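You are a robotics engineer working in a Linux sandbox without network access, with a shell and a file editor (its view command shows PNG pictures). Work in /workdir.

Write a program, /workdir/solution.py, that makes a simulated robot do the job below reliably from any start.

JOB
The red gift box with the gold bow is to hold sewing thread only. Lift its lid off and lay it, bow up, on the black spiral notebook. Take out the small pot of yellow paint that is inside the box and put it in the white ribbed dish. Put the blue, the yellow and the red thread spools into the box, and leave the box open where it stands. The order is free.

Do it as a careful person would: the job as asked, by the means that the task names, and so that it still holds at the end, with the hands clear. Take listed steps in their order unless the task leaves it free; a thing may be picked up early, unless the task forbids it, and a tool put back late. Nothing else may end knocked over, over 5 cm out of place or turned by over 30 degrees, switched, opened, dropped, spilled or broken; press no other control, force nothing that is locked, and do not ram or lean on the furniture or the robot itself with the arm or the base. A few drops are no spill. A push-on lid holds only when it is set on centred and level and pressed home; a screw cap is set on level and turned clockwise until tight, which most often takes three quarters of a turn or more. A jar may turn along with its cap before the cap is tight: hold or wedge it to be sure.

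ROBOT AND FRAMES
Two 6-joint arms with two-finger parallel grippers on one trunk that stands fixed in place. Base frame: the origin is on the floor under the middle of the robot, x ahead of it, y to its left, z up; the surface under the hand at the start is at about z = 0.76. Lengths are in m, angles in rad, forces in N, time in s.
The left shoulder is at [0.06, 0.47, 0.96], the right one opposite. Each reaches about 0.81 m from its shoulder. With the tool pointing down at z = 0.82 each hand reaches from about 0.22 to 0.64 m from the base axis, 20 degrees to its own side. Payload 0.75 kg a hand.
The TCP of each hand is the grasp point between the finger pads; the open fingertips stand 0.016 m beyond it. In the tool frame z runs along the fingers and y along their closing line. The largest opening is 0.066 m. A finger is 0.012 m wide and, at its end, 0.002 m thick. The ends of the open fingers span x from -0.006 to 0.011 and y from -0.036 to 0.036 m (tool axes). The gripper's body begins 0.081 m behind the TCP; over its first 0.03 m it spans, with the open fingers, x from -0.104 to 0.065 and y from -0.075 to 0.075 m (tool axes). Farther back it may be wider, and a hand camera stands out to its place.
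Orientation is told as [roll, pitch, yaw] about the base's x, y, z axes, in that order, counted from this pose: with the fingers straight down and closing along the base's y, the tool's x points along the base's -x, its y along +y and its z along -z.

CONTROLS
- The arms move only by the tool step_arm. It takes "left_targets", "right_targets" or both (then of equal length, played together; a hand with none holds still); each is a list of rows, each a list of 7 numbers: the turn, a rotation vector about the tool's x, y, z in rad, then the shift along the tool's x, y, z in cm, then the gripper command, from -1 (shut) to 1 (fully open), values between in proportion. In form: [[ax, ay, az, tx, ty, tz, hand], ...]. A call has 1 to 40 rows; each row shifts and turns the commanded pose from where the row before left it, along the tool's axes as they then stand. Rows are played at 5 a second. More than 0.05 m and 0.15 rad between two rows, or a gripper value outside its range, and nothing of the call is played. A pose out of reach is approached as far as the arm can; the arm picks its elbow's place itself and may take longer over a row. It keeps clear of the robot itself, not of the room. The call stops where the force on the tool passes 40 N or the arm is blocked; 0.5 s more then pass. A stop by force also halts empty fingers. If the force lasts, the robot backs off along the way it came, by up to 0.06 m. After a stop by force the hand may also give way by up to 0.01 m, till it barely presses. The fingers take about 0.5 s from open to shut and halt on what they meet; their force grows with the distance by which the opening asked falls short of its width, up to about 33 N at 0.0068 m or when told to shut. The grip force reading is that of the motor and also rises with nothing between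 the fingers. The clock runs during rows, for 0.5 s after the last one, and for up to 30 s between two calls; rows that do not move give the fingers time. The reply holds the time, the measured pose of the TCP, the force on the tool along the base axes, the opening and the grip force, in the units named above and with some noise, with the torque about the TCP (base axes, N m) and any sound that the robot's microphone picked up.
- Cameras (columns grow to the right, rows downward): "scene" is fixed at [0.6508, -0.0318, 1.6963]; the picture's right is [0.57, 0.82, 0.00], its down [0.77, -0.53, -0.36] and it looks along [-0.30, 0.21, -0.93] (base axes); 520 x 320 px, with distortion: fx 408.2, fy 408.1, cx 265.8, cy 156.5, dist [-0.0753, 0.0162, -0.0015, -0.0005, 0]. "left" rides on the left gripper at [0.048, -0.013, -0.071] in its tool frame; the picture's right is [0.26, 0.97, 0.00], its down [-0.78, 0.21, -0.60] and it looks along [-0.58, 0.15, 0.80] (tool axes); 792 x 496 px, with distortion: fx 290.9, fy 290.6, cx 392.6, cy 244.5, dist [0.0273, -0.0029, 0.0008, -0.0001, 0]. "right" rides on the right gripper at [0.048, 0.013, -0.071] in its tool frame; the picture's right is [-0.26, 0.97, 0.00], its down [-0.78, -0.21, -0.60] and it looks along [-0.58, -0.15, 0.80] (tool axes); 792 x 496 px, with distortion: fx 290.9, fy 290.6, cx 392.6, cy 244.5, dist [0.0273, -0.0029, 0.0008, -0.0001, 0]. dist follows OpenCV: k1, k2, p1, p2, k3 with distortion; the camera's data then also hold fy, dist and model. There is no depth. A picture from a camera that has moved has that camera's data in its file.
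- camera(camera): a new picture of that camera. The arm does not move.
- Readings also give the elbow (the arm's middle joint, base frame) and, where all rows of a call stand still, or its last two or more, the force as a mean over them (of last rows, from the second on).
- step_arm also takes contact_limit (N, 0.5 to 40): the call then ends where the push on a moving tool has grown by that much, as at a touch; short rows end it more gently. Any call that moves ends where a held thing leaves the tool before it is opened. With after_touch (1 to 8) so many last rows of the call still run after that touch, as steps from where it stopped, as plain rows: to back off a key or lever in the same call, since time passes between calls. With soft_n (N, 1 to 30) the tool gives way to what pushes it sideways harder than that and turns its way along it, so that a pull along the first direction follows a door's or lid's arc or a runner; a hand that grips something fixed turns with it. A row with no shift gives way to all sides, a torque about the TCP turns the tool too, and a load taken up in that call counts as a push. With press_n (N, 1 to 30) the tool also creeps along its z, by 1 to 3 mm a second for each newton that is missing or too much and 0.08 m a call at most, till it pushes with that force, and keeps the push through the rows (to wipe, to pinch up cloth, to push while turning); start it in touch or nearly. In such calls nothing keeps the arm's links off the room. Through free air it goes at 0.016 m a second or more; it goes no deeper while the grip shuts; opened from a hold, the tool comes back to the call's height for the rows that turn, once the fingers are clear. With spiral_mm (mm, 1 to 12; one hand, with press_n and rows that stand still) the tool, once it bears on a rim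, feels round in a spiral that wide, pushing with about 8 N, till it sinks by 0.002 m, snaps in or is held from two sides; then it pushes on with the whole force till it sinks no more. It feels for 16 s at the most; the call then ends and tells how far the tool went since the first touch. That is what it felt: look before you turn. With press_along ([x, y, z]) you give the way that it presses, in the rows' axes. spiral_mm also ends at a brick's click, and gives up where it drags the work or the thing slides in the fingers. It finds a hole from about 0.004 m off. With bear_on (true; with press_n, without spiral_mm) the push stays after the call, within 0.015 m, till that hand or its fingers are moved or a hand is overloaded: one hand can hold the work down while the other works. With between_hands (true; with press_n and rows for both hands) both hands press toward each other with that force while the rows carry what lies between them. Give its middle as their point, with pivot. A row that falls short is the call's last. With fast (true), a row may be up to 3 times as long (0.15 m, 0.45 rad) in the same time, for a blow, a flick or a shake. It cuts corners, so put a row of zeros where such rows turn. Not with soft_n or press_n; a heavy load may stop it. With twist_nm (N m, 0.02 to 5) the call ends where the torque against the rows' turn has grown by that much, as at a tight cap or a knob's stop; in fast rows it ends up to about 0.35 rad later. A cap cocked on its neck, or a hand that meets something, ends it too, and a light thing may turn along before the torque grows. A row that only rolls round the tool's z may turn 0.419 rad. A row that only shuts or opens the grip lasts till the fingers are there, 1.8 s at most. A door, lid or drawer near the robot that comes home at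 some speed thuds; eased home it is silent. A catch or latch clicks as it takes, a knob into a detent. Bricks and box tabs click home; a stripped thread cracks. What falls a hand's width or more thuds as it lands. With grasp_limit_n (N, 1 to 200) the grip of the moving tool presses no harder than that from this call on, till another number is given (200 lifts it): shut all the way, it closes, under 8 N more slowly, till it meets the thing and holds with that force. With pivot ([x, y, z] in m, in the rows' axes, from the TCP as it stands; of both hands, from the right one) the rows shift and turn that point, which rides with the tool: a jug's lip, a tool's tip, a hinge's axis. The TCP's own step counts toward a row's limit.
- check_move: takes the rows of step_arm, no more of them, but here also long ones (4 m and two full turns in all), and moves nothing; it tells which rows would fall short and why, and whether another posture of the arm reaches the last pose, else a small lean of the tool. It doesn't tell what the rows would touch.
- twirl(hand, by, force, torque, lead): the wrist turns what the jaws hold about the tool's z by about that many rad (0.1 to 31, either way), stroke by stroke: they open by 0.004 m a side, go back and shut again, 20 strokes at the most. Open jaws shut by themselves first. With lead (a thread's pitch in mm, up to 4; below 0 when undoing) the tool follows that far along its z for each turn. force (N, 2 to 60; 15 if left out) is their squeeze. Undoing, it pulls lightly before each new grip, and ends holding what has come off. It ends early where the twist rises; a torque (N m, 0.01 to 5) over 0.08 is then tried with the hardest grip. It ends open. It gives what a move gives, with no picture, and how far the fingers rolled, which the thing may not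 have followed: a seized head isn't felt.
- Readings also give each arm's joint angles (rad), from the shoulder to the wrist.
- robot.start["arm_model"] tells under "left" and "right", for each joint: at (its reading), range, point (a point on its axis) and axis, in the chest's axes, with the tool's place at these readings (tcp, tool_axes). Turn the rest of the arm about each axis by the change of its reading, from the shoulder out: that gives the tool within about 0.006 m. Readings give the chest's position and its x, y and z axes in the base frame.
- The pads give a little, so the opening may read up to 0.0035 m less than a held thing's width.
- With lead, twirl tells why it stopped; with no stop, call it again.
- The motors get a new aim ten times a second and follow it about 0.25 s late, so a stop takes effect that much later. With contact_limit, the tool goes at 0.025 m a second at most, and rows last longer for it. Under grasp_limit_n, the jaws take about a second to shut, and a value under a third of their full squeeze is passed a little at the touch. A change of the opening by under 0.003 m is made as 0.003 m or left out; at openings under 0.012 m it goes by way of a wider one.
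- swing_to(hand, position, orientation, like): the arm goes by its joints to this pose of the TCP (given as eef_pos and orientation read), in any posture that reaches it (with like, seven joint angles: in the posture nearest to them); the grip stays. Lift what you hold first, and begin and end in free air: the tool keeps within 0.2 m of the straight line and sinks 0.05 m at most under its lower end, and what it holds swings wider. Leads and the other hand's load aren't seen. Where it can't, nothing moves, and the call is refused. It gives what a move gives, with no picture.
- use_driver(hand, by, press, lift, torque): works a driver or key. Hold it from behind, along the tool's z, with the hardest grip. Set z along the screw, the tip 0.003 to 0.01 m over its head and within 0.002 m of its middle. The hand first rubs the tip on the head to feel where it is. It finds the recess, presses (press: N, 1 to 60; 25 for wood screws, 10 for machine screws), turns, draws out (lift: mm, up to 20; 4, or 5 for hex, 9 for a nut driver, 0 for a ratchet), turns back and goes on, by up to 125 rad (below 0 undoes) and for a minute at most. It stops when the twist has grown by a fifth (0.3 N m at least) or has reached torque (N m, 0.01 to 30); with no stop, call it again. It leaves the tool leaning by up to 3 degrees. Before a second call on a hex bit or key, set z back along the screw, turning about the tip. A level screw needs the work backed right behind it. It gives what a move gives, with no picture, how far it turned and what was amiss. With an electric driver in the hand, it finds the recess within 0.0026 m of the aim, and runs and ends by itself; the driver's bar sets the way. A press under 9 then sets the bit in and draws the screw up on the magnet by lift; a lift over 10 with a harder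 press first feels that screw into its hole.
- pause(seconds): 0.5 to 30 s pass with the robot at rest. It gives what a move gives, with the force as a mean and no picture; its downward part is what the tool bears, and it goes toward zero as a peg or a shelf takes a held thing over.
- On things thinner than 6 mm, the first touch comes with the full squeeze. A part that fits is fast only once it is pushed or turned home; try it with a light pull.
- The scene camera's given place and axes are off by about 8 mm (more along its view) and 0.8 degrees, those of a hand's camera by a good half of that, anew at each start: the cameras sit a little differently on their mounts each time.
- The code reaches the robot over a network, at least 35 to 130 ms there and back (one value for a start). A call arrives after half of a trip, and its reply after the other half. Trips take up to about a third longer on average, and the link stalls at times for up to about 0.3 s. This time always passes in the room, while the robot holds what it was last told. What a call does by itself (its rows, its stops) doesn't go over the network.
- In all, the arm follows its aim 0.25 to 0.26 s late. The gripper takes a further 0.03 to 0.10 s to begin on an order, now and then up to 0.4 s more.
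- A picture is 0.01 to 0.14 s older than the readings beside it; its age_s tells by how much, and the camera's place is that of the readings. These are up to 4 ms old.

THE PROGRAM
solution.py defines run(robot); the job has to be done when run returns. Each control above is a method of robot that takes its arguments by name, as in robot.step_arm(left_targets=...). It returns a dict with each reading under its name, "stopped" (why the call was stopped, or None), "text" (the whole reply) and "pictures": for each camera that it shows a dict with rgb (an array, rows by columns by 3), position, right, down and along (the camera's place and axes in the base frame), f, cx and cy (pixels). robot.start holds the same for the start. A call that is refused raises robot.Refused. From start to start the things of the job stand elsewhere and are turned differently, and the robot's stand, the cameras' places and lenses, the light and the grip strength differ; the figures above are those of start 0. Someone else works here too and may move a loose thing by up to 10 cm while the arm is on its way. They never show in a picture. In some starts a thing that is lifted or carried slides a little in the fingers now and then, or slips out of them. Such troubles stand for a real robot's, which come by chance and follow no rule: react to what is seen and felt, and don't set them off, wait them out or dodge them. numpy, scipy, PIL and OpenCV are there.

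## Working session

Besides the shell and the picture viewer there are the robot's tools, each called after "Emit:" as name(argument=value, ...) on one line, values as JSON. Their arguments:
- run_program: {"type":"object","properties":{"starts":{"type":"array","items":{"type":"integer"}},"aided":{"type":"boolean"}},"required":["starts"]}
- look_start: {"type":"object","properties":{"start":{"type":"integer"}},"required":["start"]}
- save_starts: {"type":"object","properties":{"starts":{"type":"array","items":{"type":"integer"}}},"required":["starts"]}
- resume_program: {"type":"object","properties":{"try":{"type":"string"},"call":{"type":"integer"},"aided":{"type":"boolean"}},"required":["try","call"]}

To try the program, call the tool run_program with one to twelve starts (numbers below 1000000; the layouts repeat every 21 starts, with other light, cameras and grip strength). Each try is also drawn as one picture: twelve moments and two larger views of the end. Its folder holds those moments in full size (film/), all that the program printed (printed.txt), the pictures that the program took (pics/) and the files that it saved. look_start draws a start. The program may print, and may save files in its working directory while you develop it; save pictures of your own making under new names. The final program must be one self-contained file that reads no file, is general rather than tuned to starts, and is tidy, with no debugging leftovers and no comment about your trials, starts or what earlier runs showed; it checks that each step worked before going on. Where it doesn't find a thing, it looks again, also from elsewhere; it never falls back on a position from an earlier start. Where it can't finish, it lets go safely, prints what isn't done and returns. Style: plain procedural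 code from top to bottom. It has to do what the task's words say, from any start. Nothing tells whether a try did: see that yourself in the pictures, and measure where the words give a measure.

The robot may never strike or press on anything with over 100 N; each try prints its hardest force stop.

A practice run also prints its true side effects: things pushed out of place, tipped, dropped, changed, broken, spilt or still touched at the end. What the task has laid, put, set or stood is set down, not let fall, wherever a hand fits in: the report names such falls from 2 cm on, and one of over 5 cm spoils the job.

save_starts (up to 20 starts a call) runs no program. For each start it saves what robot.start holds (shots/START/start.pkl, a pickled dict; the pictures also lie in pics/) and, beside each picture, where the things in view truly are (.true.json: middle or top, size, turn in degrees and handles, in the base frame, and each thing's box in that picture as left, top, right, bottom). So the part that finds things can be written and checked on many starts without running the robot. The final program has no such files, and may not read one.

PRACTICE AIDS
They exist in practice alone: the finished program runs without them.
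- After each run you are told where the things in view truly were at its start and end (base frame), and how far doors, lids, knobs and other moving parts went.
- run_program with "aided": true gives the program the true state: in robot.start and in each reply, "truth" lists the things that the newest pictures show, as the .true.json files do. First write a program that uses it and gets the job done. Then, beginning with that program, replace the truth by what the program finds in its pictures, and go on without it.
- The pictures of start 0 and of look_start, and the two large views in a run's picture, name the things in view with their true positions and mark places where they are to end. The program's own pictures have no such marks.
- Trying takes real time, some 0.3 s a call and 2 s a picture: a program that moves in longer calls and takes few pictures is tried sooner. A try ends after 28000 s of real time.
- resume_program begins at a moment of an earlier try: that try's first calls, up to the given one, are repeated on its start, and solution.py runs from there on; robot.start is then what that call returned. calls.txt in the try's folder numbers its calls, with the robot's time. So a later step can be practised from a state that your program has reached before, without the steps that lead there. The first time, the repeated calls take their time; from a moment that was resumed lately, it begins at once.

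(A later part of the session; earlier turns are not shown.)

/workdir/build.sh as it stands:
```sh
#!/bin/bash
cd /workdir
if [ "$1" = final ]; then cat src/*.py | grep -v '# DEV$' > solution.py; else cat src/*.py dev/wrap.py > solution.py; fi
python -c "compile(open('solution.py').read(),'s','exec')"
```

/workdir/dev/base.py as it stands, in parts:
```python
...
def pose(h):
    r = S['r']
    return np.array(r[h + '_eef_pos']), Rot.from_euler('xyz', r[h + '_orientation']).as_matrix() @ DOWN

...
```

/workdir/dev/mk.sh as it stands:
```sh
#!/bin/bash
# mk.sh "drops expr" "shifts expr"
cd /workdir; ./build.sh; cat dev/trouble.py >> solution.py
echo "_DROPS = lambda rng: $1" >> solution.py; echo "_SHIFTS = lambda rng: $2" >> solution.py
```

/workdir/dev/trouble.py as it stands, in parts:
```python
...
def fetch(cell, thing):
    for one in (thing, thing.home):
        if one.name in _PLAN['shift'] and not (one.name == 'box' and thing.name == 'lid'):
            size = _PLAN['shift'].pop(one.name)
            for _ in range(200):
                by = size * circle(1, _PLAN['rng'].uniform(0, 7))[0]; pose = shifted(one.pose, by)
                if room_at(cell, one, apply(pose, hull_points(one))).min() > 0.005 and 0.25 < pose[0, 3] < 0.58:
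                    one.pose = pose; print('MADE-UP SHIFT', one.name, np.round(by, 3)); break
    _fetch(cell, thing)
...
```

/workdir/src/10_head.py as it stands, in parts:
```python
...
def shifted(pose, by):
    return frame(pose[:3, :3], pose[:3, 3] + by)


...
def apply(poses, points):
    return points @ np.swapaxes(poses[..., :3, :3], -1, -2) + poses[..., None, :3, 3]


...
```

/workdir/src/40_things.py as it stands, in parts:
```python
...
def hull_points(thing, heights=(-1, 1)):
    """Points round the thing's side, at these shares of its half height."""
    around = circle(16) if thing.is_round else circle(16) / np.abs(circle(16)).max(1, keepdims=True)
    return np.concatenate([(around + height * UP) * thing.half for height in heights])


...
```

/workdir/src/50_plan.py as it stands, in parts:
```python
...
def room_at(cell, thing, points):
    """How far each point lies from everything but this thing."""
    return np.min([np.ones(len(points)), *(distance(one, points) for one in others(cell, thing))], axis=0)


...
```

Emit:
run_program(starts=[1001,2002,3004,4005,5006,6007,7008,8009,9010,10011])

```text
start 1001: the program ran to its end; ended at 596 s after 404 calls; force stops 0; side effects: none; picture: runs/015_start1001/film.png
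truly, at the start (base frame, m): box lid middle [0.5, 0.1, 0.857], turned -90.0 degrees; sketchbook middle [0.5, 0.29, 0.766], turned -90.0 degrees; bead dish top [0.55, -0.04, 0.768], turned -90.0 degrees; thread spool middle [0.358, -0.129, 0.781], turned 71.0 degrees; thread spool middle [0.436, -0.166, 0.781], turned -121.0 degrees; thread spool middle [0.289, 0.0, 0.781], turned -96.0 degrees; spare gift box middle [0.5, 0.1, 0.808], turned -90.0 degrees; moss bag middle [0.339, -0.25, 0.77]; bead dish middle [0.55, -0.04, 0.783], turned -90.0 degrees; display base middle [0.55, -0.135, 0.766], turned -90.0 degrees; silicone finger cap middle [0.548, 0.408, 0.767], turned 161.0 degrees
truly, at the end (base frame, m): box lid middle [0.501, 0.296, 0.799], turned -2.0 degrees; sketchbook middle [0.5, 0.29, 0.766], turned -90.0 degrees; yellow paint pot middle [0.547, -0.042, 0.789], turned -140.0 degrees; bead dish top [0.55, -0.04, 0.768], turned -90.0 degrees; thread spool middle [0.522, 0.098, 0.785], turned 114.0 degrees; spare box top [0.499, 0.1, 0.764], turned -91.0 degrees; thread spool middle [0.48, 0.101, 0.785], turned -77.0 degrees; thread spool middle [0.496, 0.066, 0.785], turned -122.0 degrees; moss bag middle [0.339, -0.25, 0.77]; silicone finger cap middle [0.548, 0.408, 0.767], turned 161.0 degrees; silicone finger cap middle [0.6, 0.423, 0.767], turned -137.0 degrees; paint rag middle [0.608, -0.367, 0.761], its own corners [[0.498, -0.274, 0.761], [0.513, -0.471, 0.761], [0.711, -0.457, 0.761], [0.696, -0.26, 0.761]], 100% lying open; spare gift box middle [0.499, 0.1, 0.808], turned -91.0 degrees
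truly, parts that move: doll head turns from 0 (shut) to 90 (open) degrees: 0 at the start, 0 to 0 on the way, 0 at the end; glue gun trigger turns from 0 (shut) to 17 (open) degrees: -0 at the start, -0 to -0 on the way, -0 at the end; glue gun switch slides from 0 (shut) to 8 (open) mm: 8 at the start, 8 to 8 on the way, 8 at the end; glue gun stand turns from 70 (shut) to 0 (open) degrees: 0 at the start, 0 to 0 on the way, 0 at the end

start 2002: the program ran to its end; ended at 541 s after 363 calls; force stops 0; side effects: none; picture: runs/015_start2002/film.png
truly, at the start (base frame, m): box lid middle [0.5, 0.15, 0.857], turned -90.0 degrees; sketchbook middle [0.5, 0.34, 0.766], turned -90.0 degrees; bead dish top [0.55, 0.01, 0.768], turned -90.0 degrees; thread spool middle [0.326, 0.048, 0.781], turned -7.0 degrees; thread spool middle [0.34, -0.093, 0.781], turned 137.0 degrees; thread spool middle [0.449, -0.064, 0.781], turned 179.0 degrees; spare gift box middle [0.5, 0.15, 0.808], turned -90.0 degrees; moss bag middle [0.339, -0.2, 0.77]; bead dish middle [0.55, 0.01, 0.783], turned -90.0 degrees; silicone finger cap middle [0.548, 0.458, 0.767], turned 161.0 degrees; display base middle [0.55, -0.085, 0.766], turned -90.0 degrees; silicone finger cap middle [0.6, 0.473, 0.767], turned -137.0 degrees
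truly, at the end (base frame, m): box lid middle [0.501, 0.339, 0.799], turned -1.0 degrees; sketchbook middle [0.5, 0.34, 0.766], turned -90.0 degrees; yellow paint pot middle [0.549, 0.011, 0.789], turned -100.0 degrees; bead dish top [0.55, 0.01, 0.768], turned -90.0 degrees; thread spool middle [0.515, 0.148, 0.785], turned 46.0 degrees; spare box top [0.5, 0.15, 0.764], turned -91.0 degrees; thread spool middle [0.5, 0.11, 0.785], turned 110.0 degrees; thread spool middle [0.509, 0.181, 0.785], turned 161.0 degrees; moss bag middle [0.339, -0.2, 0.77]; silicone finger cap middle [0.548, 0.458, 0.767], turned 161.0 degrees; spare gift box middle [0.5, 0.15, 0.808], turned -91.0 degrees; silicone finger cap middle [0.6, 0.473, 0.767], turned -137.0 degrees
truly, parts that move: doll head turns from 0 (shut) to 90 (open) degrees: 0 at the start, 0 to 0 on the way, 0 at the end; glue gun trigger turns from 0 (shut) to 17 (open) degrees: -0 at the start, -0 to -0 on the way, -0 at the end; loaded glue stick slides from 0 (shut) to 110 (open) mm: 0 at the start, 0 to 0 on the way, 0 at the end; glue gun stand turns from 70 (shut) to 0 (open) degrees: 0 at the start, 0 to 0 on the way, 0 at the end

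start 3004: the program ran to its end; ended at 719 s after 457 calls; force stops 0; side effects: none; picture: runs/015_start3004/film.png
truly, at the start (base frame, m): box lid middle [0.55, 0.15, 0.857], turned -90.0 degrees; sketchbook middle [0.421, 0.377, 0.766], turned -113.0 degrees; bead dish top [0.6, 0.01, 0.768], turned -90.0 degrees; thread spool middle [0.45, -0.084, 0.781], turned 9.0 degrees; thread spool middle [0.504, -0.118, 0.781], turned 70.0 degrees; thread spool middle [0.321, -0.045, 0.781], turned -13.0 degrees; moss bag middle [0.389, -0.2, 0.77]; spare gift box middle [0.55, 0.15, 0.808], turned -90.0 degrees; display base middle [0.6, -0.085, 0.766], turned -90.0 degrees; bead dish middle [0.6, 0.01, 0.783], turned -90.0 degrees; silicone finger cap middle [0.598, 0.458, 0.767], turned 161.0 degrees
truly, at the end (base frame, m): box lid middle [0.42, 0.371, 0.799], turned -26.0 degrees; sketchbook middle [0.421, 0.377, 0.766], turned -113.0 degrees; yellow paint pot middle [0.603, 0.017, 0.789], turned -35.0 degrees; bead dish top [0.6, 0.01, 0.768], turned -90.0 degrees; thread spool middle [0.529, 0.151, 0.785], turned 71.0 degrees; spare box top [0.553, 0.15, 0.764], turned -92.0 degrees; thread spool middle [0.563, 0.157, 0.785], turned 143.0 degrees; thread spool middle [0.593, 0.165, 0.785], turned 50.0 degrees; moss bag middle [0.389, -0.2, 0.77]; silicone finger cap middle [0.598, 0.458, 0.767], turned 161.0 degrees
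truly, parts that move: glue gun trigger turns from 0 (shut) to 17 (open) degrees: -0 at the start, -0 to -0 on the way, -0 at the end; doll head turns from 0 (shut) to 90 (open) degrees: 0 at the start, 0 to 0 on the way, 0 at the end; doll right arm turns from 0 (shut) to 60 (open) degrees: -0 at the start, -0 to -0 on the way, -0 at the end; glue gun switch slides from 0 (shut) to 8 (open) mm: 8 at the start, 8 to 8 on the way, 8 at the end; loaded glue stick slides from 0 (shut) to 110 (open) mm: 0 at the start, 0 to 0 on the way, 0 at the end

start 4005: the program ran to its end; ended at 573 s after 362 calls; force stops 0; side effects: none; picture: runs/015_start4005/film.png
truly, at the start (base frame, m): box lid middle [0.5, 0.1, 0.857], turned -90.0 degrees; sketchbook middle [0.384, 0.35, 0.766], turned 153.0 degrees; bead dish top [0.55, -0.04, 0.768], turned -90.0 degrees; thread spool middle [0.325, -0.05, 0.781], turned -141.0 degrees; thread spool middle [0.398, -0.112, 0.781], turned 77.0 degrees; thread spool middle [0.348, 0.027, 0.781], turned 75.0 degrees; moss bag middle [0.339, -0.25, 0.77]; spare gift box middle [0.5, 0.1, 0.808], turned -90.0 degrees; bead dish middle [0.55, -0.04, 0.783], turned -90.0 degrees; display base middle [0.55, -0.135, 0.766], turned -90.0 degrees
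truly, at the end (base frame, m): box lid middle [0.382, 0.35, 0.799], turned -27.0 degrees; sketchbook middle [0.384, 0.35, 0.766], turned 153.0 degrees; yellow paint pot middle [0.548, -0.041, 0.789], turned -131.0 degrees; bead dish top [0.55, -0.04, 0.768], turned -90.0 degrees; thread spool middle [0.51, 0.1, 0.785], turned -81.0 degrees; spare box top [0.502, 0.1, 0.764], turned -90.0 degrees; thread spool middle [0.503, 0.132, 0.785], turned 66.0 degrees; thread spool middle [0.501, 0.067, 0.785], turned 40.0 degrees; moss bag middle [0.339, -0.25, 0.77]; silicone finger cap middle [0.548, 0.407, 0.767], turned 161.0 degrees; silicone finger cap middle [0.6, 0.423, 0.767], turned -137.0 degrees
truly, parts that move: doll head turns from 0 (shut) to 90 (open) degrees: 0 at the start, 0 to 0 on the way, 0 at the end; glue gun trigger turns from 0 (shut) to 17 (open) degrees: -0 at the start, -0 to -0 on the way, -0 at the end; glue gun switch slides from 0 (shut) to 8 (open) mm: 8 at the start, 8 to 8 on the way, 8 at the end; loaded glue stick slides from 0 (shut) to 110 (open) mm: 0 at the start, 0 to 0 on the way, 0 at the end; doll right arm turns from 0 (shut) to 60 (open) degrees: -0 at the start, -0 to -0 on the way, -0 at the end

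start 5006: the program ran to its end; ended at 547 s after 361 calls; force stops 0; side effects: none; picture: runs/015_start5006/film.png
truly, at the start (base frame, m): box lid middle [0.5, 0.1, 0.857], turned -90.0 degrees; sketchbook middle [0.508, 0.271, 0.766], turned 89.0 degrees; bead dish top [0.528, -0.025, 0.768], turned 90.0 degrees; thread spool middle [0.383, -0.052, 0.781], turned -65.0 degrees; thread spool middle [0.483, -0.214, 0.781], turned 178.0 degrees; thread spool middle [0.403, 0.039, 0.781], turned -103.0 degrees; moss bag middle [0.339, -0.25, 0.77]; spare gift box middle [0.5, 0.1, 0.808], turned -90.0 degrees; bead dish middle [0.528, -0.025, 0.783], turned 90.0 degrees; display base middle [0.55, -0.135, 0.766], turned -90.0 degrees
truly, at the end (base frame, m): box lid middle [0.508, 0.273, 0.799], turned -1.0 degrees; sketchbook middle [0.508, 0.271, 0.766], turned 89.0 degrees; yellow paint pot middle [0.528, -0.025, 0.789], turned -121.0 degrees; bead dish top [0.528, -0.025, 0.768], turned 90.0 degrees; thread spool middle [0.539, 0.1, 0.785], turned -15.0 degrees; spare box top [0.5, 0.1, 0.764], turned -90.0 degrees; thread spool middle [0.48, 0.1, 0.785], turned -98.0 degrees; thread spool middle [0.508, 0.132, 0.785], turned 160.0 degrees; moss bag middle [0.339, -0.25, 0.77]; silicone finger cap middle [0.548, 0.408, 0.767], turned 161.0 degrees; silicone finger cap middle [0.6, 0.423, 0.767], turned -137.0 degrees
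truly, parts that move: doll head turns from 0 (shut) to 90 (open) degrees: 0 at the start, 0 to 0 on the way, 0 at the end; glue gun trigger turns from 0 (shut) to 17 (open) degrees: -0 at the start, -0 to -0 on the way, -0 at the end; glue gun switch slides from 0 (shut) to 8 (open) mm: 8 at the start, 8 to 8 on the way, 8 at the end; glue gun stand turns from 70 (shut) to 0 (open) degrees: 0 at the start, 0 to 0 on the way, 0 at the end; doll right arm turns from 0 (shut) to 60 (open) degrees: -0 at the start, -0 to -0 on the way, -0 at the end

start 6007: the program ran to its end; ended at 639 s after 407 calls; force stops 0; side effects: none; picture: runs/015_start6007/film.png
truly, at the start (base frame, m): box lid middle [0.55, 0.15, 0.857], turned -90.0 degrees; sketchbook middle [0.421, 0.377, 0.766], turned -113.0 degrees; bead dish top [0.6, 0.01, 0.768], turned -90.0 degrees; thread spool middle [0.45, -0.084, 0.781], turned 9.0 degrees; thread spool middle [0.504, -0.118, 0.781], turned 70.0 degrees; thread spool middle [0.321, -0.045, 0.781], turned -13.0 degrees; moss bag middle [0.389, -0.2, 0.77]; spare gift box middle [0.55, 0.15, 0.808], turned -90.0 degrees
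truly, at the end (base frame, m): box lid middle [0.421, 0.375, 0.799], turned -25.0 degrees; sketchbook middle [0.421, 0.377, 0.766], turned -113.0 degrees; yellow paint pot middle [0.6, 0.012, 0.789], turned -7.0 degrees; bead dish top [0.6, 0.01, 0.768], turned -90.0 degrees; thread spool middle [0.535, 0.154, 0.785], turned 116.0 degrees; spare box top [0.551, 0.149, 0.764], turned -92.0 degrees; thread spool middle [0.59, 0.154, 0.785], turned 148.0 degrees; thread spool middle [0.539, 0.12, 0.785], turned -42.0 degrees; moss bag middle [0.389, -0.2, 0.77]; silicone finger cap middle [0.598, 0.457, 0.767], turned 161.0 degrees
truly, parts that move: glue gun trigger turns from 0 (shut) to 17 (open) degrees: -0 at the start, -0 to -0 on the way, -0 at the end; doll head turns from 0 (shut) to 90 (open) degrees: 0 at the start, 0 to 0 on the way, 0 at the end; glue gun switch slides from 0 (shut) to 8 (open) mm: 8 at the start, 8 to 8 on the way, 8 at the end; loaded glue stick slides from 0 (shut) to 110 (open) mm: 0 at the start, 0 to 0 on the way, 0 at the end

start 7008: the program ran to its end; ended at 538 s after 365 calls; force stops 0; side effects: none; picture: runs/015_start7008/film.png
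truly, at the start (base frame, m): box lid middle [0.5, 0.1, 0.857], turned -90.0 degrees; sketchbook middle [0.384, 0.35, 0.766], turned 153.0 degrees; bead dish top [0.55, -0.04, 0.768], turned -90.0 degrees; thread spool middle [0.325, -0.05, 0.781], turned -141.0 degrees; thread spool middle [0.398, -0.112, 0.781], turned 77.0 degrees; thread spool middle [0.348, 0.027, 0.781], turned 75.0 degrees; moss bag middle [0.339, -0.25, 0.77]; spare gift box middle [0.5, 0.1, 0.808], turned -90.0 degrees; bead dish middle [0.55, -0.04, 0.783], turned -90.0 degrees; display base middle [0.55, -0.135, 0.766], turned -90.0 degrees
truly, at the end (base frame, m): box lid middle [0.388, 0.355, 0.799], turned -27.0 degrees; sketchbook middle [0.384, 0.35, 0.766], turned 153.0 degrees; yellow paint pot middle [0.552, -0.039, 0.789], turned -171.0 degrees; bead dish top [0.55, -0.04, 0.768], turned -90.0 degrees; thread spool middle [0.506, 0.099, 0.785], turned -81.0 degrees; spare box top [0.499, 0.099, 0.764], turned -90.0 degrees; thread spool middle [0.498, 0.132, 0.785], turned 65.0 degrees; thread spool middle [0.49, 0.067, 0.785], turned 40.0 degrees; moss bag middle [0.339, -0.25, 0.77]; silicone finger cap middle [0.548, 0.408, 0.767], turned 161.0 degrees; silicone finger cap middle [0.6, 0.423, 0.767], turned -137.0 degrees; spare gift box middle [0.499, 0.099, 0.808], turned -90.0 degrees
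truly, parts that move: doll head turns from 0 (shut) to 90 (open) degrees: 0 at the start, 0 to 0 on the way, 0 at the end; doll right arm turns from 0 (shut) to 60 (open) degrees: -0 at the start, -0 to -0 on the way, -0 at the end; glue gun trigger turns from 0 (shut) to 17 (open) degrees: -0 at the start, -0 to -0 on the way, -0 at the end; glue gun switch slides from 0 (shut) to 8 (open) mm: 8 at the start, 8 to 8 on the way, 8 at the end; loaded glue stick slides from 0 (shut) to 110 (open) mm: 0 at the start, 0 to 0 on the way, 0 at the end; doll left arm turns from 0 (shut) to 60 (open) degrees: -0 at the start, -0 to -0 on the way, -0 at the end

start 8009: the program ran to its end; ended at 563 s after 359 calls; force stops 0; side effects: none; picture: runs/015_start8009/film.png
truly, at the start (base frame, m): box lid middle [0.5, 0.1, 0.857], turned -90.0 degrees; sketchbook middle [0.508, 0.271, 0.766], turned 89.0 degrees; bead dish top [0.528, -0.025, 0.768], turned 90.0 degrees; thread spool middle [0.383, -0.052, 0.781], turned -65.0 degrees; thread spool middle [0.483, -0.214, 0.781], turned 178.0 degrees; thread spool middle [0.403, 0.039, 0.781], turned -103.0 degrees; moss bag middle [0.339, -0.25, 0.77]; spare gift box middle [0.5, 0.1, 0.808], turned -90.0 degrees; bead dish middle [0.528, -0.025, 0.783], turned 90.0 degrees; silicone finger cap middle [0.548, 0.408, 0.767], turned 161.0 degrees; display base middle [0.55, -0.135, 0.766], turned -90.0 degrees; silicone finger cap middle [0.6, 0.423, 0.767], turned -137.0 degrees; silicone finger cap middle [0.63, 0.501, 0.767], turned -161.0 degrees
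truly, at the end (base frame, m): box lid middle [0.508, 0.264, 0.799], turned -2.0 degrees; sketchbook middle [0.508, 0.271, 0.766], turned 89.0 degrees; yellow paint pot middle [0.527, -0.025, 0.789], turned -122.0 degrees; bead dish top [0.528, -0.025, 0.768], turned 90.0 degrees; thread spool middle [0.538, 0.1, 0.785], turned -21.0 degrees; spare box top [0.499, 0.099, 0.764], turned -91.0 degrees; thread spool middle [0.489, 0.101, 0.785], turned -92.0 degrees; thread spool middle [0.495, 0.066, 0.785], turned 165.0 degrees; moss bag middle [0.339, -0.25, 0.77]; silicone finger cap middle [0.548, 0.408, 0.767], turned 161.0 degrees; silicone finger cap middle [0.6, 0.423, 0.767], turned -137.0 degrees
truly, parts that move: doll head turns from 0 (shut) to 90 (open) degrees: 0 at the start, 0 to 0 on the way, 0 at the end; doll right arm turns from 0 (shut) to 60 (open) degrees: -0 at the start, -0 to -0 on the way, -0 at the end; glue gun trigger turns from 0 (shut) to 17 (open) degrees: -0 at the start, -0 to -0 on the way, -0 at the end; glue gun switch slides from 0 (shut) to 8 (open) mm: 8 at the start, 8 to 8 on the way, 8 at the end; glue gun stand turns from 70 (shut) to 0 (open) degrees: 0 at the start, 0 to 0 on the way, 0 at the end

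start 9010: the program ran to its end; ended at 681 s after 457 calls; force stops 0; side effects: none; picture: runs/015_start9010/film.png
truly, at the start (base frame, m): box lid middle [0.55, 0.15, 0.857], turned -90.0 degrees; sketchbook middle [0.421, 0.377, 0.766], turned -113.0 degrees; bead dish top [0.6, 0.01, 0.768], turned -90.0 degrees; thread spool middle [0.45, -0.084, 0.781], turned 9.0 degrees; thread spool middle [0.504, -0.118, 0.781], turned 70.0 degrees; thread spool middle [0.321, -0.045, 0.781], turned -13.0 degrees; moss bag middle [0.389, -0.2, 0.77]; spare gift box middle [0.55, 0.15, 0.808], turned -90.0 degrees; display base middle [0.6, -0.085, 0.766], turned -90.0 degrees; bead dish middle [0.6, 0.01, 0.783], turned -90.0 degrees; silicone finger cap middle [0.598, 0.458, 0.767], turned 161.0 degrees
truly, at the end (base frame, m): box lid middle [0.425, 0.384, 0.799], turned -25.0 degrees; sketchbook middle [0.421, 0.377, 0.766], turned -113.0 degrees; yellow paint pot middle [0.601, 0.015, 0.789], turned -95.0 degrees; bead dish top [0.599, 0.01, 0.768], turned -89.0 degrees; thread spool middle [0.532, 0.155, 0.785], turned 115.0 degrees; spare box top [0.55, 0.151, 0.764], turned -91.0 degrees; thread spool middle [0.569, 0.151, 0.785], turned 143.0 degrees; thread spool middle [0.547, 0.119, 0.785], turned -40.0 degrees; moss bag middle [0.389, -0.2, 0.77]; silicone finger cap middle [0.598, 0.458, 0.767], turned 161.0 degrees
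truly, parts that move: glue gun trigger turns from 0 (shut) to 17 (open) degrees: -0 at the start, -0 to -0 on the way, -0 at the end; doll head turns from 0 (shut) to 90 (open) degrees: 0 at the start, 0 to 0 on the way, 0 at the end; doll right arm turns from 0 (shut) to 60 (open) degrees: -0 at the start, -0 to -0 on the way, -0 at the end; loaded glue stick slides from 0 (shut) to 110 (open) mm: 0 at the start, 0 to 0 on the way, 0 at the end; glue gun switch slides from 0 (shut) to 8 (open) mm: 8 at the start, 8 to 8 on the way, 8 at the end

start 10011: the program ran to its end; ended at 542 s after 365 calls; force stops 0; side effects: none; picture: runs/015_start10011/film.png
truly, at the start (base frame, m): box lid middle [0.5, 0.1, 0.857], turned -90.0 degrees; sketchbook middle [0.384, 0.35, 0.766], turned 153.0 degrees; bead dish top [0.55, -0.04, 0.768], turned -90.0 degrees; thread spool middle [0.325, -0.05, 0.781], turned -141.0 degrees; thread spool middle [0.398, -0.112, 0.781], turned 77.0 degrees; thread spool middle [0.348, 0.027, 0.781], turned 75.0 degrees; moss bag middle [0.339, -0.25, 0.77]; bead dish middle [0.55, -0.04, 0.783], turned -90.0 degrees; display base middle [0.55, -0.135, 0.766], turned -90.0 degrees; spare gift box middle [0.5, 0.1, 0.808], turned -90.0 degrees
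truly, at the end (base frame, m): box lid middle [0.383, 0.351, 0.799], turned -27.0 degrees; sketchbook middle [0.384, 0.35, 0.766], turned 153.0 degrees; yellow paint pot middle [0.547, -0.04, 0.789], turned -115.0 degrees; bead dish top [0.55, -0.04, 0.768], turned -90.0 degrees; thread spool middle [0.524, 0.102, 0.785], turned -81.0 degrees; spare box top [0.499, 0.101, 0.764], turned -90.0 degrees; thread spool middle [0.482, 0.101, 0.785], turned 157.0 degrees; thread spool middle [0.498, 0.066, 0.785], turned 40.0 degrees; moss bag middle [0.339, -0.25, 0.77]; silicone finger cap middle [0.548, 0.408, 0.767], turned 161.0 degrees; silicone finger cap middle [0.6, 0.423, 0.767], turned -137.0 degrees; spare gift box middle [0.499, 0.101, 0.808], turned -90.0 degrees; paint rag middle [0.608, -0.367, 0.761], its own corners [[0.498, -0.274, 0.761], [0.513, -0.471, 0.761], [0.711, -0.457, 0.761], [0.696, -0.26, 0.761]], 100% lying open
truly, parts that move: doll head turns from 0 (shut) to 90 (open) degrees: 0 at the start, 0 to 0 on the way, 0 at the end; glue gun trigger turns from 0 (shut) to 17 (open) degrees: -0 at the start, -0 to -0 on the way, -0 at the end; glue gun switch slides from 0 (shut) to 8 (open) mm: 8 at the start, 8 to 8 on the way, 8 at the end; loaded glue stick slides from 0 (shut) to 110 (open) mm: 0 at the start, 0 to 0 on the way, 0 at the end; doll right arm turns from 0 (shut) to 60 (open) degrees: -0 at the start, -0 to -0 on the way, -0 at the end
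```

```bash
cd /workdir; python dev/sum.py runs/015_* | cut -c1-150; mkdir -p keep; cp -r src keep/src_015; ./build.sh final; cp solution.py keep/solution_015_final.py
```

```text
015_start1001 legs 8 | grasp xy 2.4 z -1.9..1.4 | place xy 2.6 z -1.3..3.1 | glance (0.4, 'pot') | search (0.44, 'notebook')
     load 53 lid [ 0.  -1.5 -4. ] rot -2 0.27 0.37
015_start10011 legs 7 | grasp xy 2.3 z -3.4..1.4 | place xy 1.3 z -0.2..2.9 | glance (0.45, 'pot') | search (0.61, 'yellow spool')
015_start2002 legs 7 | grasp xy 1.8 z -2.2..1.2 | place xy 2.1 z -0.1..3.1 | glance (0.41, 'pot') | search (0.54, 'notebook')
     load 52 lid [-0. -0.  1.] rot 0 0.39 0.38
015_start3004 legs 9 | grasp xy 2.2 z -2.0..1.2 | place xy 3.2 z -1.0..8.1 | glance (0.5, 'pot') | search (0.49, 'notebook')
     load 53 lid [ 2.1  1.5 -0. ] rot 2 0.36 0.38
     load 150 pot [-2.8 -1.5 -3.4] rot -16 0.31 0.52
015_start4005 legs 7 | grasp xy 2.8 z -0.8..3.3 | place xy 1.8 z 0.3..2.5 | glance (0.44, 'pot') | search (0.61, 'pot')
015_start5006 legs 7 | grasp xy 3.0 z -2.0..1.1 | place xy 3.3 z -0.4..2.9 | glance (0.37, 'pot') | search (0.52, 'notebook')
     load 103 pot [-0.4 -1.5 -0.4] rot -14 0.49 0.36
015_start6007 legs 8 | grasp xy 2.8 z -2.7..1.2 | place xy 1.9 z 0.2..3.2 | glance (0.58, 'blue spool') | search (0.54, 'notebook')
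     load 370 red spool [-1.4 -1.5 -4.3] rot -5 0.38 0.7
015_start7008 legs 7 | grasp xy 2.7 z -4.4..1.4 | place xy 2.6 z 0.6..3.3 | glance (0.42, 'pot') | search (0.59, 'pot')
015_start8009 legs 7 | grasp xy 2.8 z -1.4..0.3 | place xy 1.7 z -0.6..2.8 | glance (0.47, 'pot') | search (0.49, 'notebook')
015_start9010 legs 9 | grasp xy 1.3 z -1.1..1.3 | place xy 3.7 z -1.5..4.3 | glance (0.58, 'dish') | search (0.48, 'notebook')
     load 377 yellow spool [ 2.  -1.5 -4. ] rot 0 0.51 0.83
```

View /workdir/runs/015_start9010/film.png

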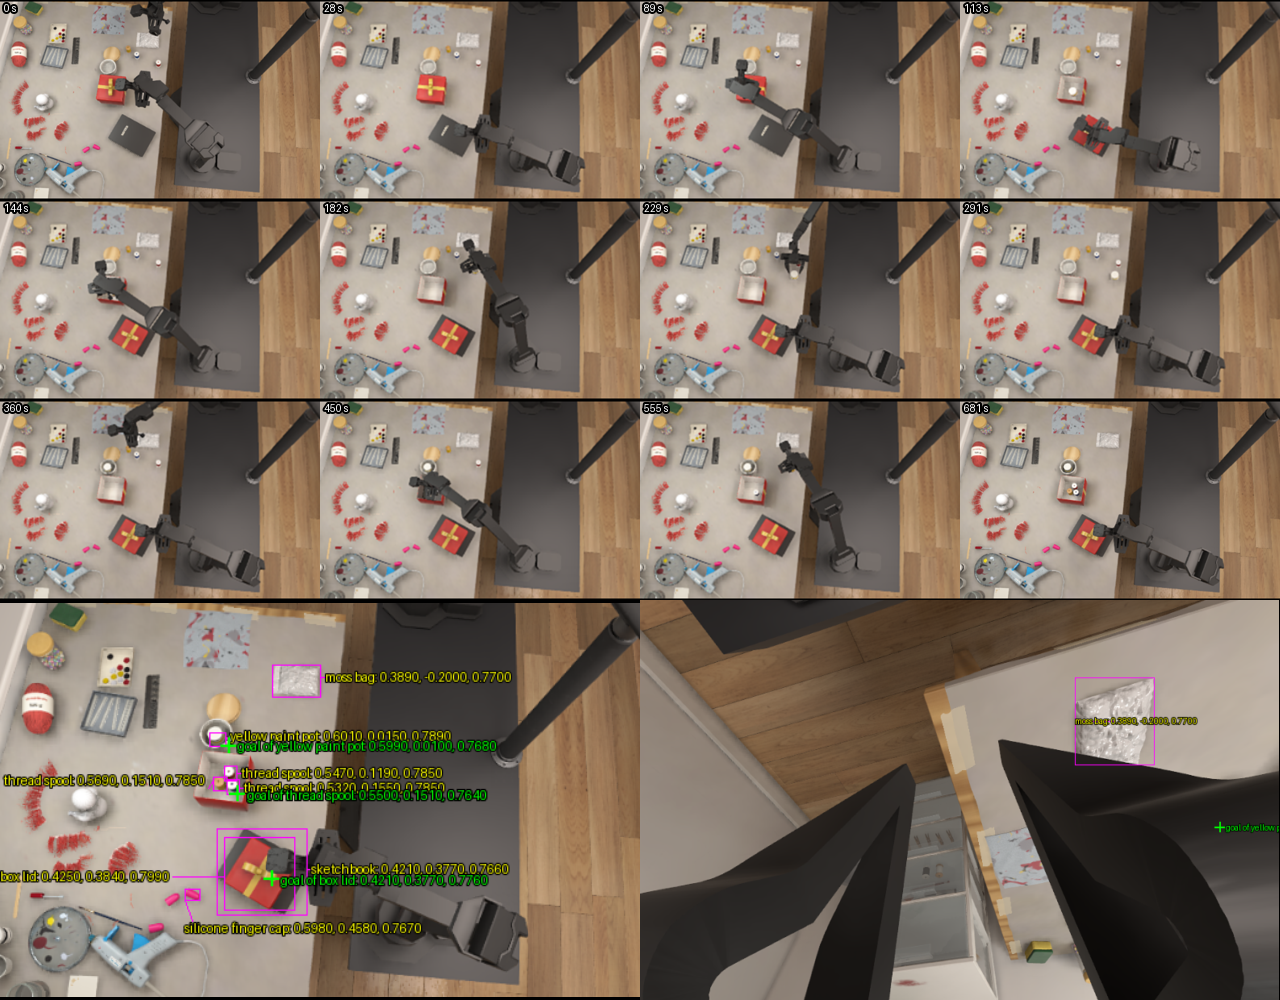

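```bash
cd /workdir; python - <<'EOF'
s=open('dev/trouble.py').read()
s=s.replace("""                if room_at(cell, one, apply(pose, hull_points(one))).min() > 0.005 and 0.25 < pose[0, 3] < 0.58:
                    one.pose = pose; print""","""                box = cell.things['box']; box.known = one.name != 'lid'
                free = room_at(cell, one, apply(pose, hull_points(one))).min() > 0.003; box.known = True
                if free and 0.25 < pose[0, 3] < 0.58:
                    if one.name == 'lid': box.pose = shifted(box.pose, by)
                    one.pose = pose; print""")
open('dev/trouble.py','w').write(s)
EOF
dev/mk.sh "{}" "{n: round(rng.uniform(0.02,0.1),3) for n in ['lid','notebook','dish','blue spool','red spool','box']}"; sed -n '/MADE-UP DROP .* spool/,+9p' runs/014_start4[26]/notes.txt | grep -E "search|plan|DROP" | cut -c1-110; sed -n '/MADE-UP DROP lid/,+12p' runs/014_start*/notes.txt | grep -E "search|plan|DROP|Trouble" | cut -c1-110
```

```text
[261] MADE-UP DROP blue spool [0.342 0.016 0.845]
[273]  . search blue spool 1 3 [ 0.3585 -0.0077  0.8262] tilt 1 sure 0.30
[273]  . search blue spool 6 3 [ 0.3624 -0.0366  0.7814] tilt 0 sure 0.78
[273]  . plan blue spool left home 0.004 tilt 12 hold 0.0040
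[386] MADE-UP DROP red spool [0.5   0.123 0.912]
[395]  . search red spool 1 3 [0.4742 0.1338 0.8948] tilt 1 sure 0.10
[395]  . search red spool 6 3 [0.4781 0.1257 0.7843] tilt 0 sure 0.57
[395]  . search red spool 6 3 [0.4427 0.1215 0.7707] tilt 90 sure 0.42
[425]  . search red spool 1 14 [0.481  0.1385 0.8954] tilt 1 sure 0.19
[425]  . search red spool 6 14 [0.4778 0.1259 0.7847] tilt 0 sure 0.60
[425]  . search red spool 6 14 [0.5935 0.4128 0.7722] tilt 90 sure 0.58
[455]  . search red spool 1 14 [0.5044 0.1246 0.9059] tilt 1 sure 0.14
[187] MADE-UP DROP blue spool [0.429 0.076 0.914]
[197]  . search blue spool 1 3 [0.4172 0.0903 0.8948] tilt 0 sure 0.04
[197]  . search blue spool 6 3 [0.3922 0.061  0.7817] tilt 0 sure 0.68
[197]  . plan blue spool left home 0.004 tilt -0 hold 0.0040
[360] MADE-UP DROP red spool [0.524 0.1   0.92 ]
[369]  . search red spool 1 3 [0.546  0.1201 0.9135] tilt 3 sure 0.02
[369]  . search red spool 6 3 [0.4465 0.1182 0.7839] tilt 0 sure 0.55
[369]  . search red spool 6 3 [0.4516 0.1187 0.78  ] tilt 90 sure 0.61
[375]  . search box 1 3 [0.4998 0.1027 0.8083] tilt 0 sure 0.85
[375]  . search blue spool 1 3 [0.5054 0.1124 0.7844] tilt 0 sure 0.67
[375]  . search yellow spool 1 3 [0.4992 0.0712 0.7858] tilt 0 sure 0.71
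[375]  . search red spool 1 3 [0.4514 0.1195 0.7828] tilt 90 sure 0.50
[51] MADE-UP DROP lid [0.347 0.316 0.947]
[51] Trouble: the left arm stopped: the held thing left the tool.
[58]  . search lid 1 3 [0.3517 0.2928 0.9111] tilt 13 sure 0.20
[58]  . search lid 6 3 [0.3633 0.2919 0.7872] tilt 1 sure 0.65
[64]  . search box 1 3 [0.5057 0.0953 0.8089] tilt 0 sure 0.86
[64]  . search pot 1 3 [0.5046 0.0949 0.7875] tilt 0 sure 0.66
[64]  . plan pot left spare 0.004 tilt 6 hold 0.0050
[52] MADE-UP DROP lid [0.454 0.274 0.937]
[52] Trouble: the left arm stopped: the held thing left the tool.
[60]  . search lid 1 3 [0.4551 0.2969 0.8961] tilt 13 sure 0.17
[60]  . search lid 6 3 [0.4452 0.2301 0.7968] tilt 7 sure 0.46
[60]  . search lid 6 3 [0.443  0.2348 0.8204] tilt 34 sure 0.70
[60]  . plan lid left home 0.004 tilt -0 hold 0.0270
[75] Trouble: something is in the way down to the lid.
[85]  . search lid 1 3 [0.4443 0.2352 0.8246] tilt 35 sure 0.79
[85]  . plan lid left home 0.004 tilt -0 hold 0.0270
[52] MADE-UP DROP lid [0.495 0.207 0.935]
[52] Trouble: the left arm stopped: the held thing left the tool.
[60]  . search lid 1 3 [0.4956 0.1915 0.9051] tilt 3 sure 0.20
[60]  . search lid 6 3 [0.476  0.1937 0.7972] tilt 10 sure 0.38
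[60]  . search lid 6 3 [0.473  0.1992 0.821 ] tilt 35 sure 0.76
[60]  . plan lid left home 0.004 tilt -0 hold 0.0270
```

Emit:
run_program(starts=[65,66,67,68], aided=true)

```text
start 65: the program ran to its end; ended at 910 s after 606 calls; force stops 0; side effects: none; picture: runs/016_start65/film.png
truly, at the start (base frame, m): box lid middle [0.5, 0.1, 0.857], turned -90.0 degrees; sketchbook middle [0.364, 0.314, 0.766], turned -10.0 degrees; bead dish top [0.55, -0.04, 0.768], turned -90.0 degrees; thread spool middle [0.456, -0.065, 0.781], turned -104.0 degrees; thread spool middle [0.427, -0.12, 0.781], turned 80.0 degrees; thread spool middle [0.387, -0.059, 0.781], turned 44.0 degrees; moss bag middle [0.339, -0.25, 0.77]; bead dish middle [0.55, -0.04, 0.783], turned -90.0 degrees; spare gift box middle [0.5, 0.1, 0.808], turned -90.0 degrees; display base middle [0.55, -0.135, 0.766], turned -90.0 degrees
truly, at the end (base frame, m): box lid middle [0.369, 0.311, 0.799], turned -11.0 degrees; sketchbook middle [0.364, 0.314, 0.766], turned -10.0 degrees; yellow paint pot middle [0.551, -0.041, 0.789], turned -81.0 degrees; bead dish top [0.55, -0.04, 0.768], turned -90.0 degrees; thread spool middle [0.477, 0.101, 0.785], turned 8.0 degrees; spare box top [0.503, 0.1, 0.764], turned -91.0 degrees; thread spool middle [0.513, 0.098, 0.785], turned 148.0 degrees; thread spool middle [0.505, 0.058, 0.785], turned 3.0 degrees; moss bag middle [0.339, -0.25, 0.77]; silicone finger cap middle [0.548, 0.408, 0.767], turned 161.0 degrees; silicone finger cap middle [0.6, 0.423, 0.767], turned -137.0 degrees; paint rag middle [0.608, -0.367, 0.761], its own corners [[0.498, -0.274, 0.761], [0.513, -0.471, 0.761], [0.711, -0.457, 0.761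], [0.696, -0.26, 0.761]], 100% lying open
truly, parts that move: doll head turns from 0 (shut) to 90 (open) degrees: 0 at the start, 0 to 0 on the way, 0 at the end; glue gun trigger turns from 0 (shut) to 17 (open) degrees: -0 at the start, -0 to -0 on the way, -0 at the end; glue gun switch slides from 0 (shut) to 8 (open) mm: 8 at the start, 8 to 8 on the way, 8 at the end; glue gun stand turns from 70 (shut) to 0 (open) degrees: 0 at the start, 0 to 0 on the way, 0 at the end; doll right arm turns from 0 (shut) to 60 (open) degrees: -0 at the start, -0 to -0 on the way, -0 at the end; loaded glue stick slides from 0 (shut) to 110 (open) mm: 0 at the start, 0 to 0 on the way, 0 at the end
otebook [0.061 0.013 0.   ]
[32] Trouble: the lid is not where it was.
[79] Trouble: the lid does not rest in its place as it should.
[128] Trouble: the lid does not rest in its place as it should.
[182] MADE-UP SHIFT dish [-0.017 -0.072  0.   ]
[337] MADE-UP SHIFT blue spool [ 0.023 -0.048  0.   ]
[337] MADE-UP SHIFT box [-0.034  0.019  0.   ]
[341] Trouble: the blue spool is not where it was.
[531] MADE-UP SHIFT red spool [ 0.03  -0.011  0.   ]
[534] Trouble: the red spool is not where it was.

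start 66: the program ran to its end; ended at 1172 s after 578 calls; force stops 0; side effects: none; picture: runs/016_start66/film.png
truly, at the start (base frame, m): box lid middle [0.55, 0.1, 0.857], turned -90.0 degrees; sketchbook middle [0.451, 0.364, 0.766], turned -167.0 degrees; bead dish top [0.6, -0.04, 0.768], turned -90.0 degrees; thread spool middle [0.505, -0.007, 0.781], turned -119.0 degrees; thread spool middle [0.479, -0.118, 0.781], turned 120.0 degrees; thread spool middle [0.394, 0.062, 0.781], turned 89.0 degrees; moss bag middle [0.389, -0.25, 0.77]; spare gift box middle [0.55, 0.1, 0.808], turned -90.0 degrees; bead dish middle [0.6, -0.04, 0.783], turned -90.0 degrees; display base middle [0.6, -0.135, 0.766], turned -90.0 degrees
truly, at the end (base frame, m): box lid middle [0.433, 0.386, 0.799], turned -79.0 degrees; sketchbook middle [0.451, 0.364, 0.766], turned -167.0 degrees; yellow paint pot middle [0.6, -0.037, 0.789], turned -163.0 degrees; bead dish top [0.6, -0.04, 0.768], turned -90.0 degrees; thread spool middle [0.512, 0.128, 0.785], turned -92.0 degrees; spare box top [0.548, 0.12, 0.764], turned -100.0 degrees; thread spool middle [0.479, -0.118, 0.781], turned 120.0 degrees; thread spool middle [0.394, 0.062, 0.781], turned 89.0 degrees; moss bag middle [0.389, -0.25, 0.77]; silicone finger cap middle [0.598, 0.408, 0.767], turned 161.0 degrees
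truly, parts that move: doll head turns from 0 (shut) to 90 (open) degrees: 0 at the start, 0 to 0 on the way, 0 at the end; doll right arm turns from 0 (shut) to 60 (open) degrees: -0 at the start, -0 to -0 on the way, -0 at the end; glue gun trigger turns from 0 (shut) to 17 (open) degrees: -0 at the start, -0 to -0 on the way, -0 at the end; glue gun switch slides from 0 (shut) to 8 (open) mm: 8 at the start, 8 to 8 on the way, 8 at the end; loaded glue stick slides from 0 (shut) to 110 (open) mm: 0 at the start, 0 to 0 on the way, 0 at the end; glue gun stand turns from 70 (shut) to 0 (open) degrees: 0 at the start, 0 to 0 on the way, 0 at the end
 blue spool is not where it was.
[235] Trouble: something is in the way down for the blue spool.
[367] Trouble: the blue spool does not rest in its place as it should.
[436] Trouble: the blue spool is not where it was.
[509] Trouble: the blue spool is not where it was.
[577] Trouble: no hand gets at the blue spool.
[578] Not done: the blue spool is not in its place, the box.
[578] Not done: the yellow spool is not in its place, the box.
[578] Not done: the red spool is not in its place, the box.

start 67: the program ran to its end; ended at 746 s after 470 calls; force stops 0; side effects: none; picture: runs/016_start67/film.png
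truly, at the start (base frame, m): box lid middle [0.5, 0.1, 0.857], turned -90.0 degrees; sketchbook middle [0.381, 0.264, 0.766], turned -90.0 degrees; bead dish top [0.55, -0.04, 0.768], turned -90.0 degrees; thread spool middle [0.372, 0.055, 0.781], turned -142.0 degrees; thread spool middle [0.363, -0.151, 0.781], turned 92.0 degrees; thread spool middle [0.342, -0.008, 0.781], turned 91.0 degrees; moss bag middle [0.339, -0.25, 0.77]; spare gift box middle [0.5, 0.1, 0.808], turned -90.0 degrees; bead dish middle [0.55, -0.04, 0.783], turned -90.0 degrees; display base middle [0.55, -0.135, 0.766], turned -90.0 degrees
truly, at the end (base frame, m): box lid middle [0.379, 0.265, 0.799], turned -92.0 degrees; sketchbook middle [0.381, 0.264, 0.766], turned -90.0 degrees; yellow paint pot middle [0.55, -0.039, 0.789], turned -137.0 degrees; bead dish top [0.55, -0.04, 0.768], turned -90.0 degrees; thread spool middle [0.534, 0.1, 0.785], turned -145.0 degrees; spare box top [0.502, 0.101, 0.764], turned -93.0 degrees; thread spool middle [0.487, 0.097, 0.785], turned 169.0 degrees; thread spool middle [0.511, 0.131, 0.785], turned 59.0 degrees; moss bag middle [0.339, -0.25, 0.77]; silicone finger cap middle [0.548, 0.408, 0.767], turned 161.0 degrees; silicone finger cap middle [0.6, 0.423, 0.767], turned -137.0 degrees
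truly, parts that move: doll head turns from 0 (shut) to 90 (open) degrees: 0 at the start, 0 to 0 on the way, 0 at the end; doll right arm turns from 0 (shut) to 60 (open) degrees: -0 at the start, -0 to -0 on the way, -0 at the end; glue gun trigger turns from 0 (shut) to 17 (open) degrees: -0 at the start, -0 to -0 on the way, -0 at the end; glue gun switch slides from 0 (shut) to 8 (open) mm: 8 at the start, 8 to 8 on the way, 8 at the end; doll left arm turns from 0 (shut) to 60 (open) degrees: -0 at the start, -0 to -0 on the way, -0 at the end
AN {} {'lid': 0.095, 'notebook': 0.023, 'dish': 0.071, 'blue spool': 0.022, 'red spool': 0.075, 'box': 0.044}
[30] MADE-UP SHIFT lid [-0.067  0.068  0.   ]
[32] Trouble: the lid is not where it was.
[84] MADE-UP SHIFT dish [-0.021 -0.068  0.   ]
[236] MADE-UP SHIFT blue spool [ 0.016 -0.015  0.   ]
[236] MADE-UP SHIFT box [-0.041 -0.017  0.   ]
[239] Trouble: the blue spool is not where it was.
[394] MADE-UP SHIFT red spool [ 0.003 -0.075  0.   ]
[397] Trouble: the red spool is not where it was.

start 68: the program ran to its end; ended at 677 s after 428 calls; force stops 0; side effects: none; picture: runs/016_start68/film.png
truly, at the start (base frame, m): box lid middle [0.5, 0.1, 0.857], turned -90.0 degrees; sketchbook middle [0.365, 0.274, 0.766], turned 90.0 degrees; bead dish top [0.55, -0.04, 0.768], turned -90.0 degrees; thread spool middle [0.424, -0.069, 0.781], turned 79.0 degrees; thread spool middle [0.328, -0.124, 0.781], turned 29.0 degrees; thread spool middle [0.294, 0.044, 0.781], turned 129.0 degrees; moss bag middle [0.339, -0.25, 0.77]; spare gift box middle [0.5, 0.1, 0.808], turned -90.0 degrees; bead dish middle [0.55, -0.04, 0.783], turned -90.0 degrees; display base middle [0.55, -0.135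, 0.766], turned -90.0 degrees
truly, at the end (base frame, m): box lid middle [0.365, 0.274, 0.799], turned -1.0 degrees; sketchbook middle [0.365, 0.274, 0.766], turned 90.0 degrees; yellow paint pot middle [0.549, -0.041, 0.789], turned -124.0 degrees; bead dish top [0.55, -0.04, 0.768], turned -90.0 degrees; thread spool middle [0.494, 0.092, 0.785], turned 134.0 degrees; spare box top [0.499, 0.101, 0.764], turned -90.0 degrees; thread spool middle [0.537, 0.103, 0.785], turned 95.0 degrees; thread spool middle [0.497, 0.133, 0.785], turned 99.0 degrees; moss bag middle [0.339, -0.25, 0.77]; silicone finger cap middle [0.548, 0.407, 0.767], turned 161.0 degrees; silicone finger cap middle [0.6, 0.423, 0.767], turned -137.0 degrees; paint rag middle [0.608, -0.367, 0.761], its own corners [[0.498, -0.274, 0.761], [0.513, -0.471, 0.761], [0.711, -0.457, 0.761], [0.696, -0.26, 0.761]], 100% lying open; spare gift box middle [0.499, 0.101, 0.808], turned -90.0 degrees
truly, parts that move: doll head turns from 0 (shut) to 90 (open) degrees: 0 at the start, 0 to 0 on the way, 0 at the end; glue gun trigger turns from 0 (shut) to 17 (open) degrees: -0 at the start, -0 to -0 on the way, -0 at the end; glue gun switch slides from 0 (shut) to 8 (open) mm: 8 at the start, 8 to 8 on the way, 8 at the end; glue gun stand turns from 70 (shut) to 0 (open) degrees: 0 at the start, 0 to 0 on the way, 0 at the end; doll right arm turns from 0 (shut) to 60 (open) degrees: -0 at the start, -0 to -0 on the way, -0 at the end

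[30] MADE-UP SHIFT lid [0.066 0.035 0.   ]
[30] MADE-UP SHIFT notebook [ 0.019 -0.031  0.   ]
[32] Trouble: the lid is not where it was.
[79] Trouble: the lid does not rest in its place as it should.
[132] MADE-UP SHIFT dish [ 0.031 -0.012  0.   ]
[239] MADE-UP SHIFT blue spool [-0.018  0.008  0.   ]
[239] MADE-UP SHIFT box [-0.046  0.015  0.   ]
[242] Trouble: the blue spool is not where it was.
[352] MADE-UP SHIFT red spool [0.036 0.029 0.   ]
[355] Trouble: the red spool is not where it was.
```

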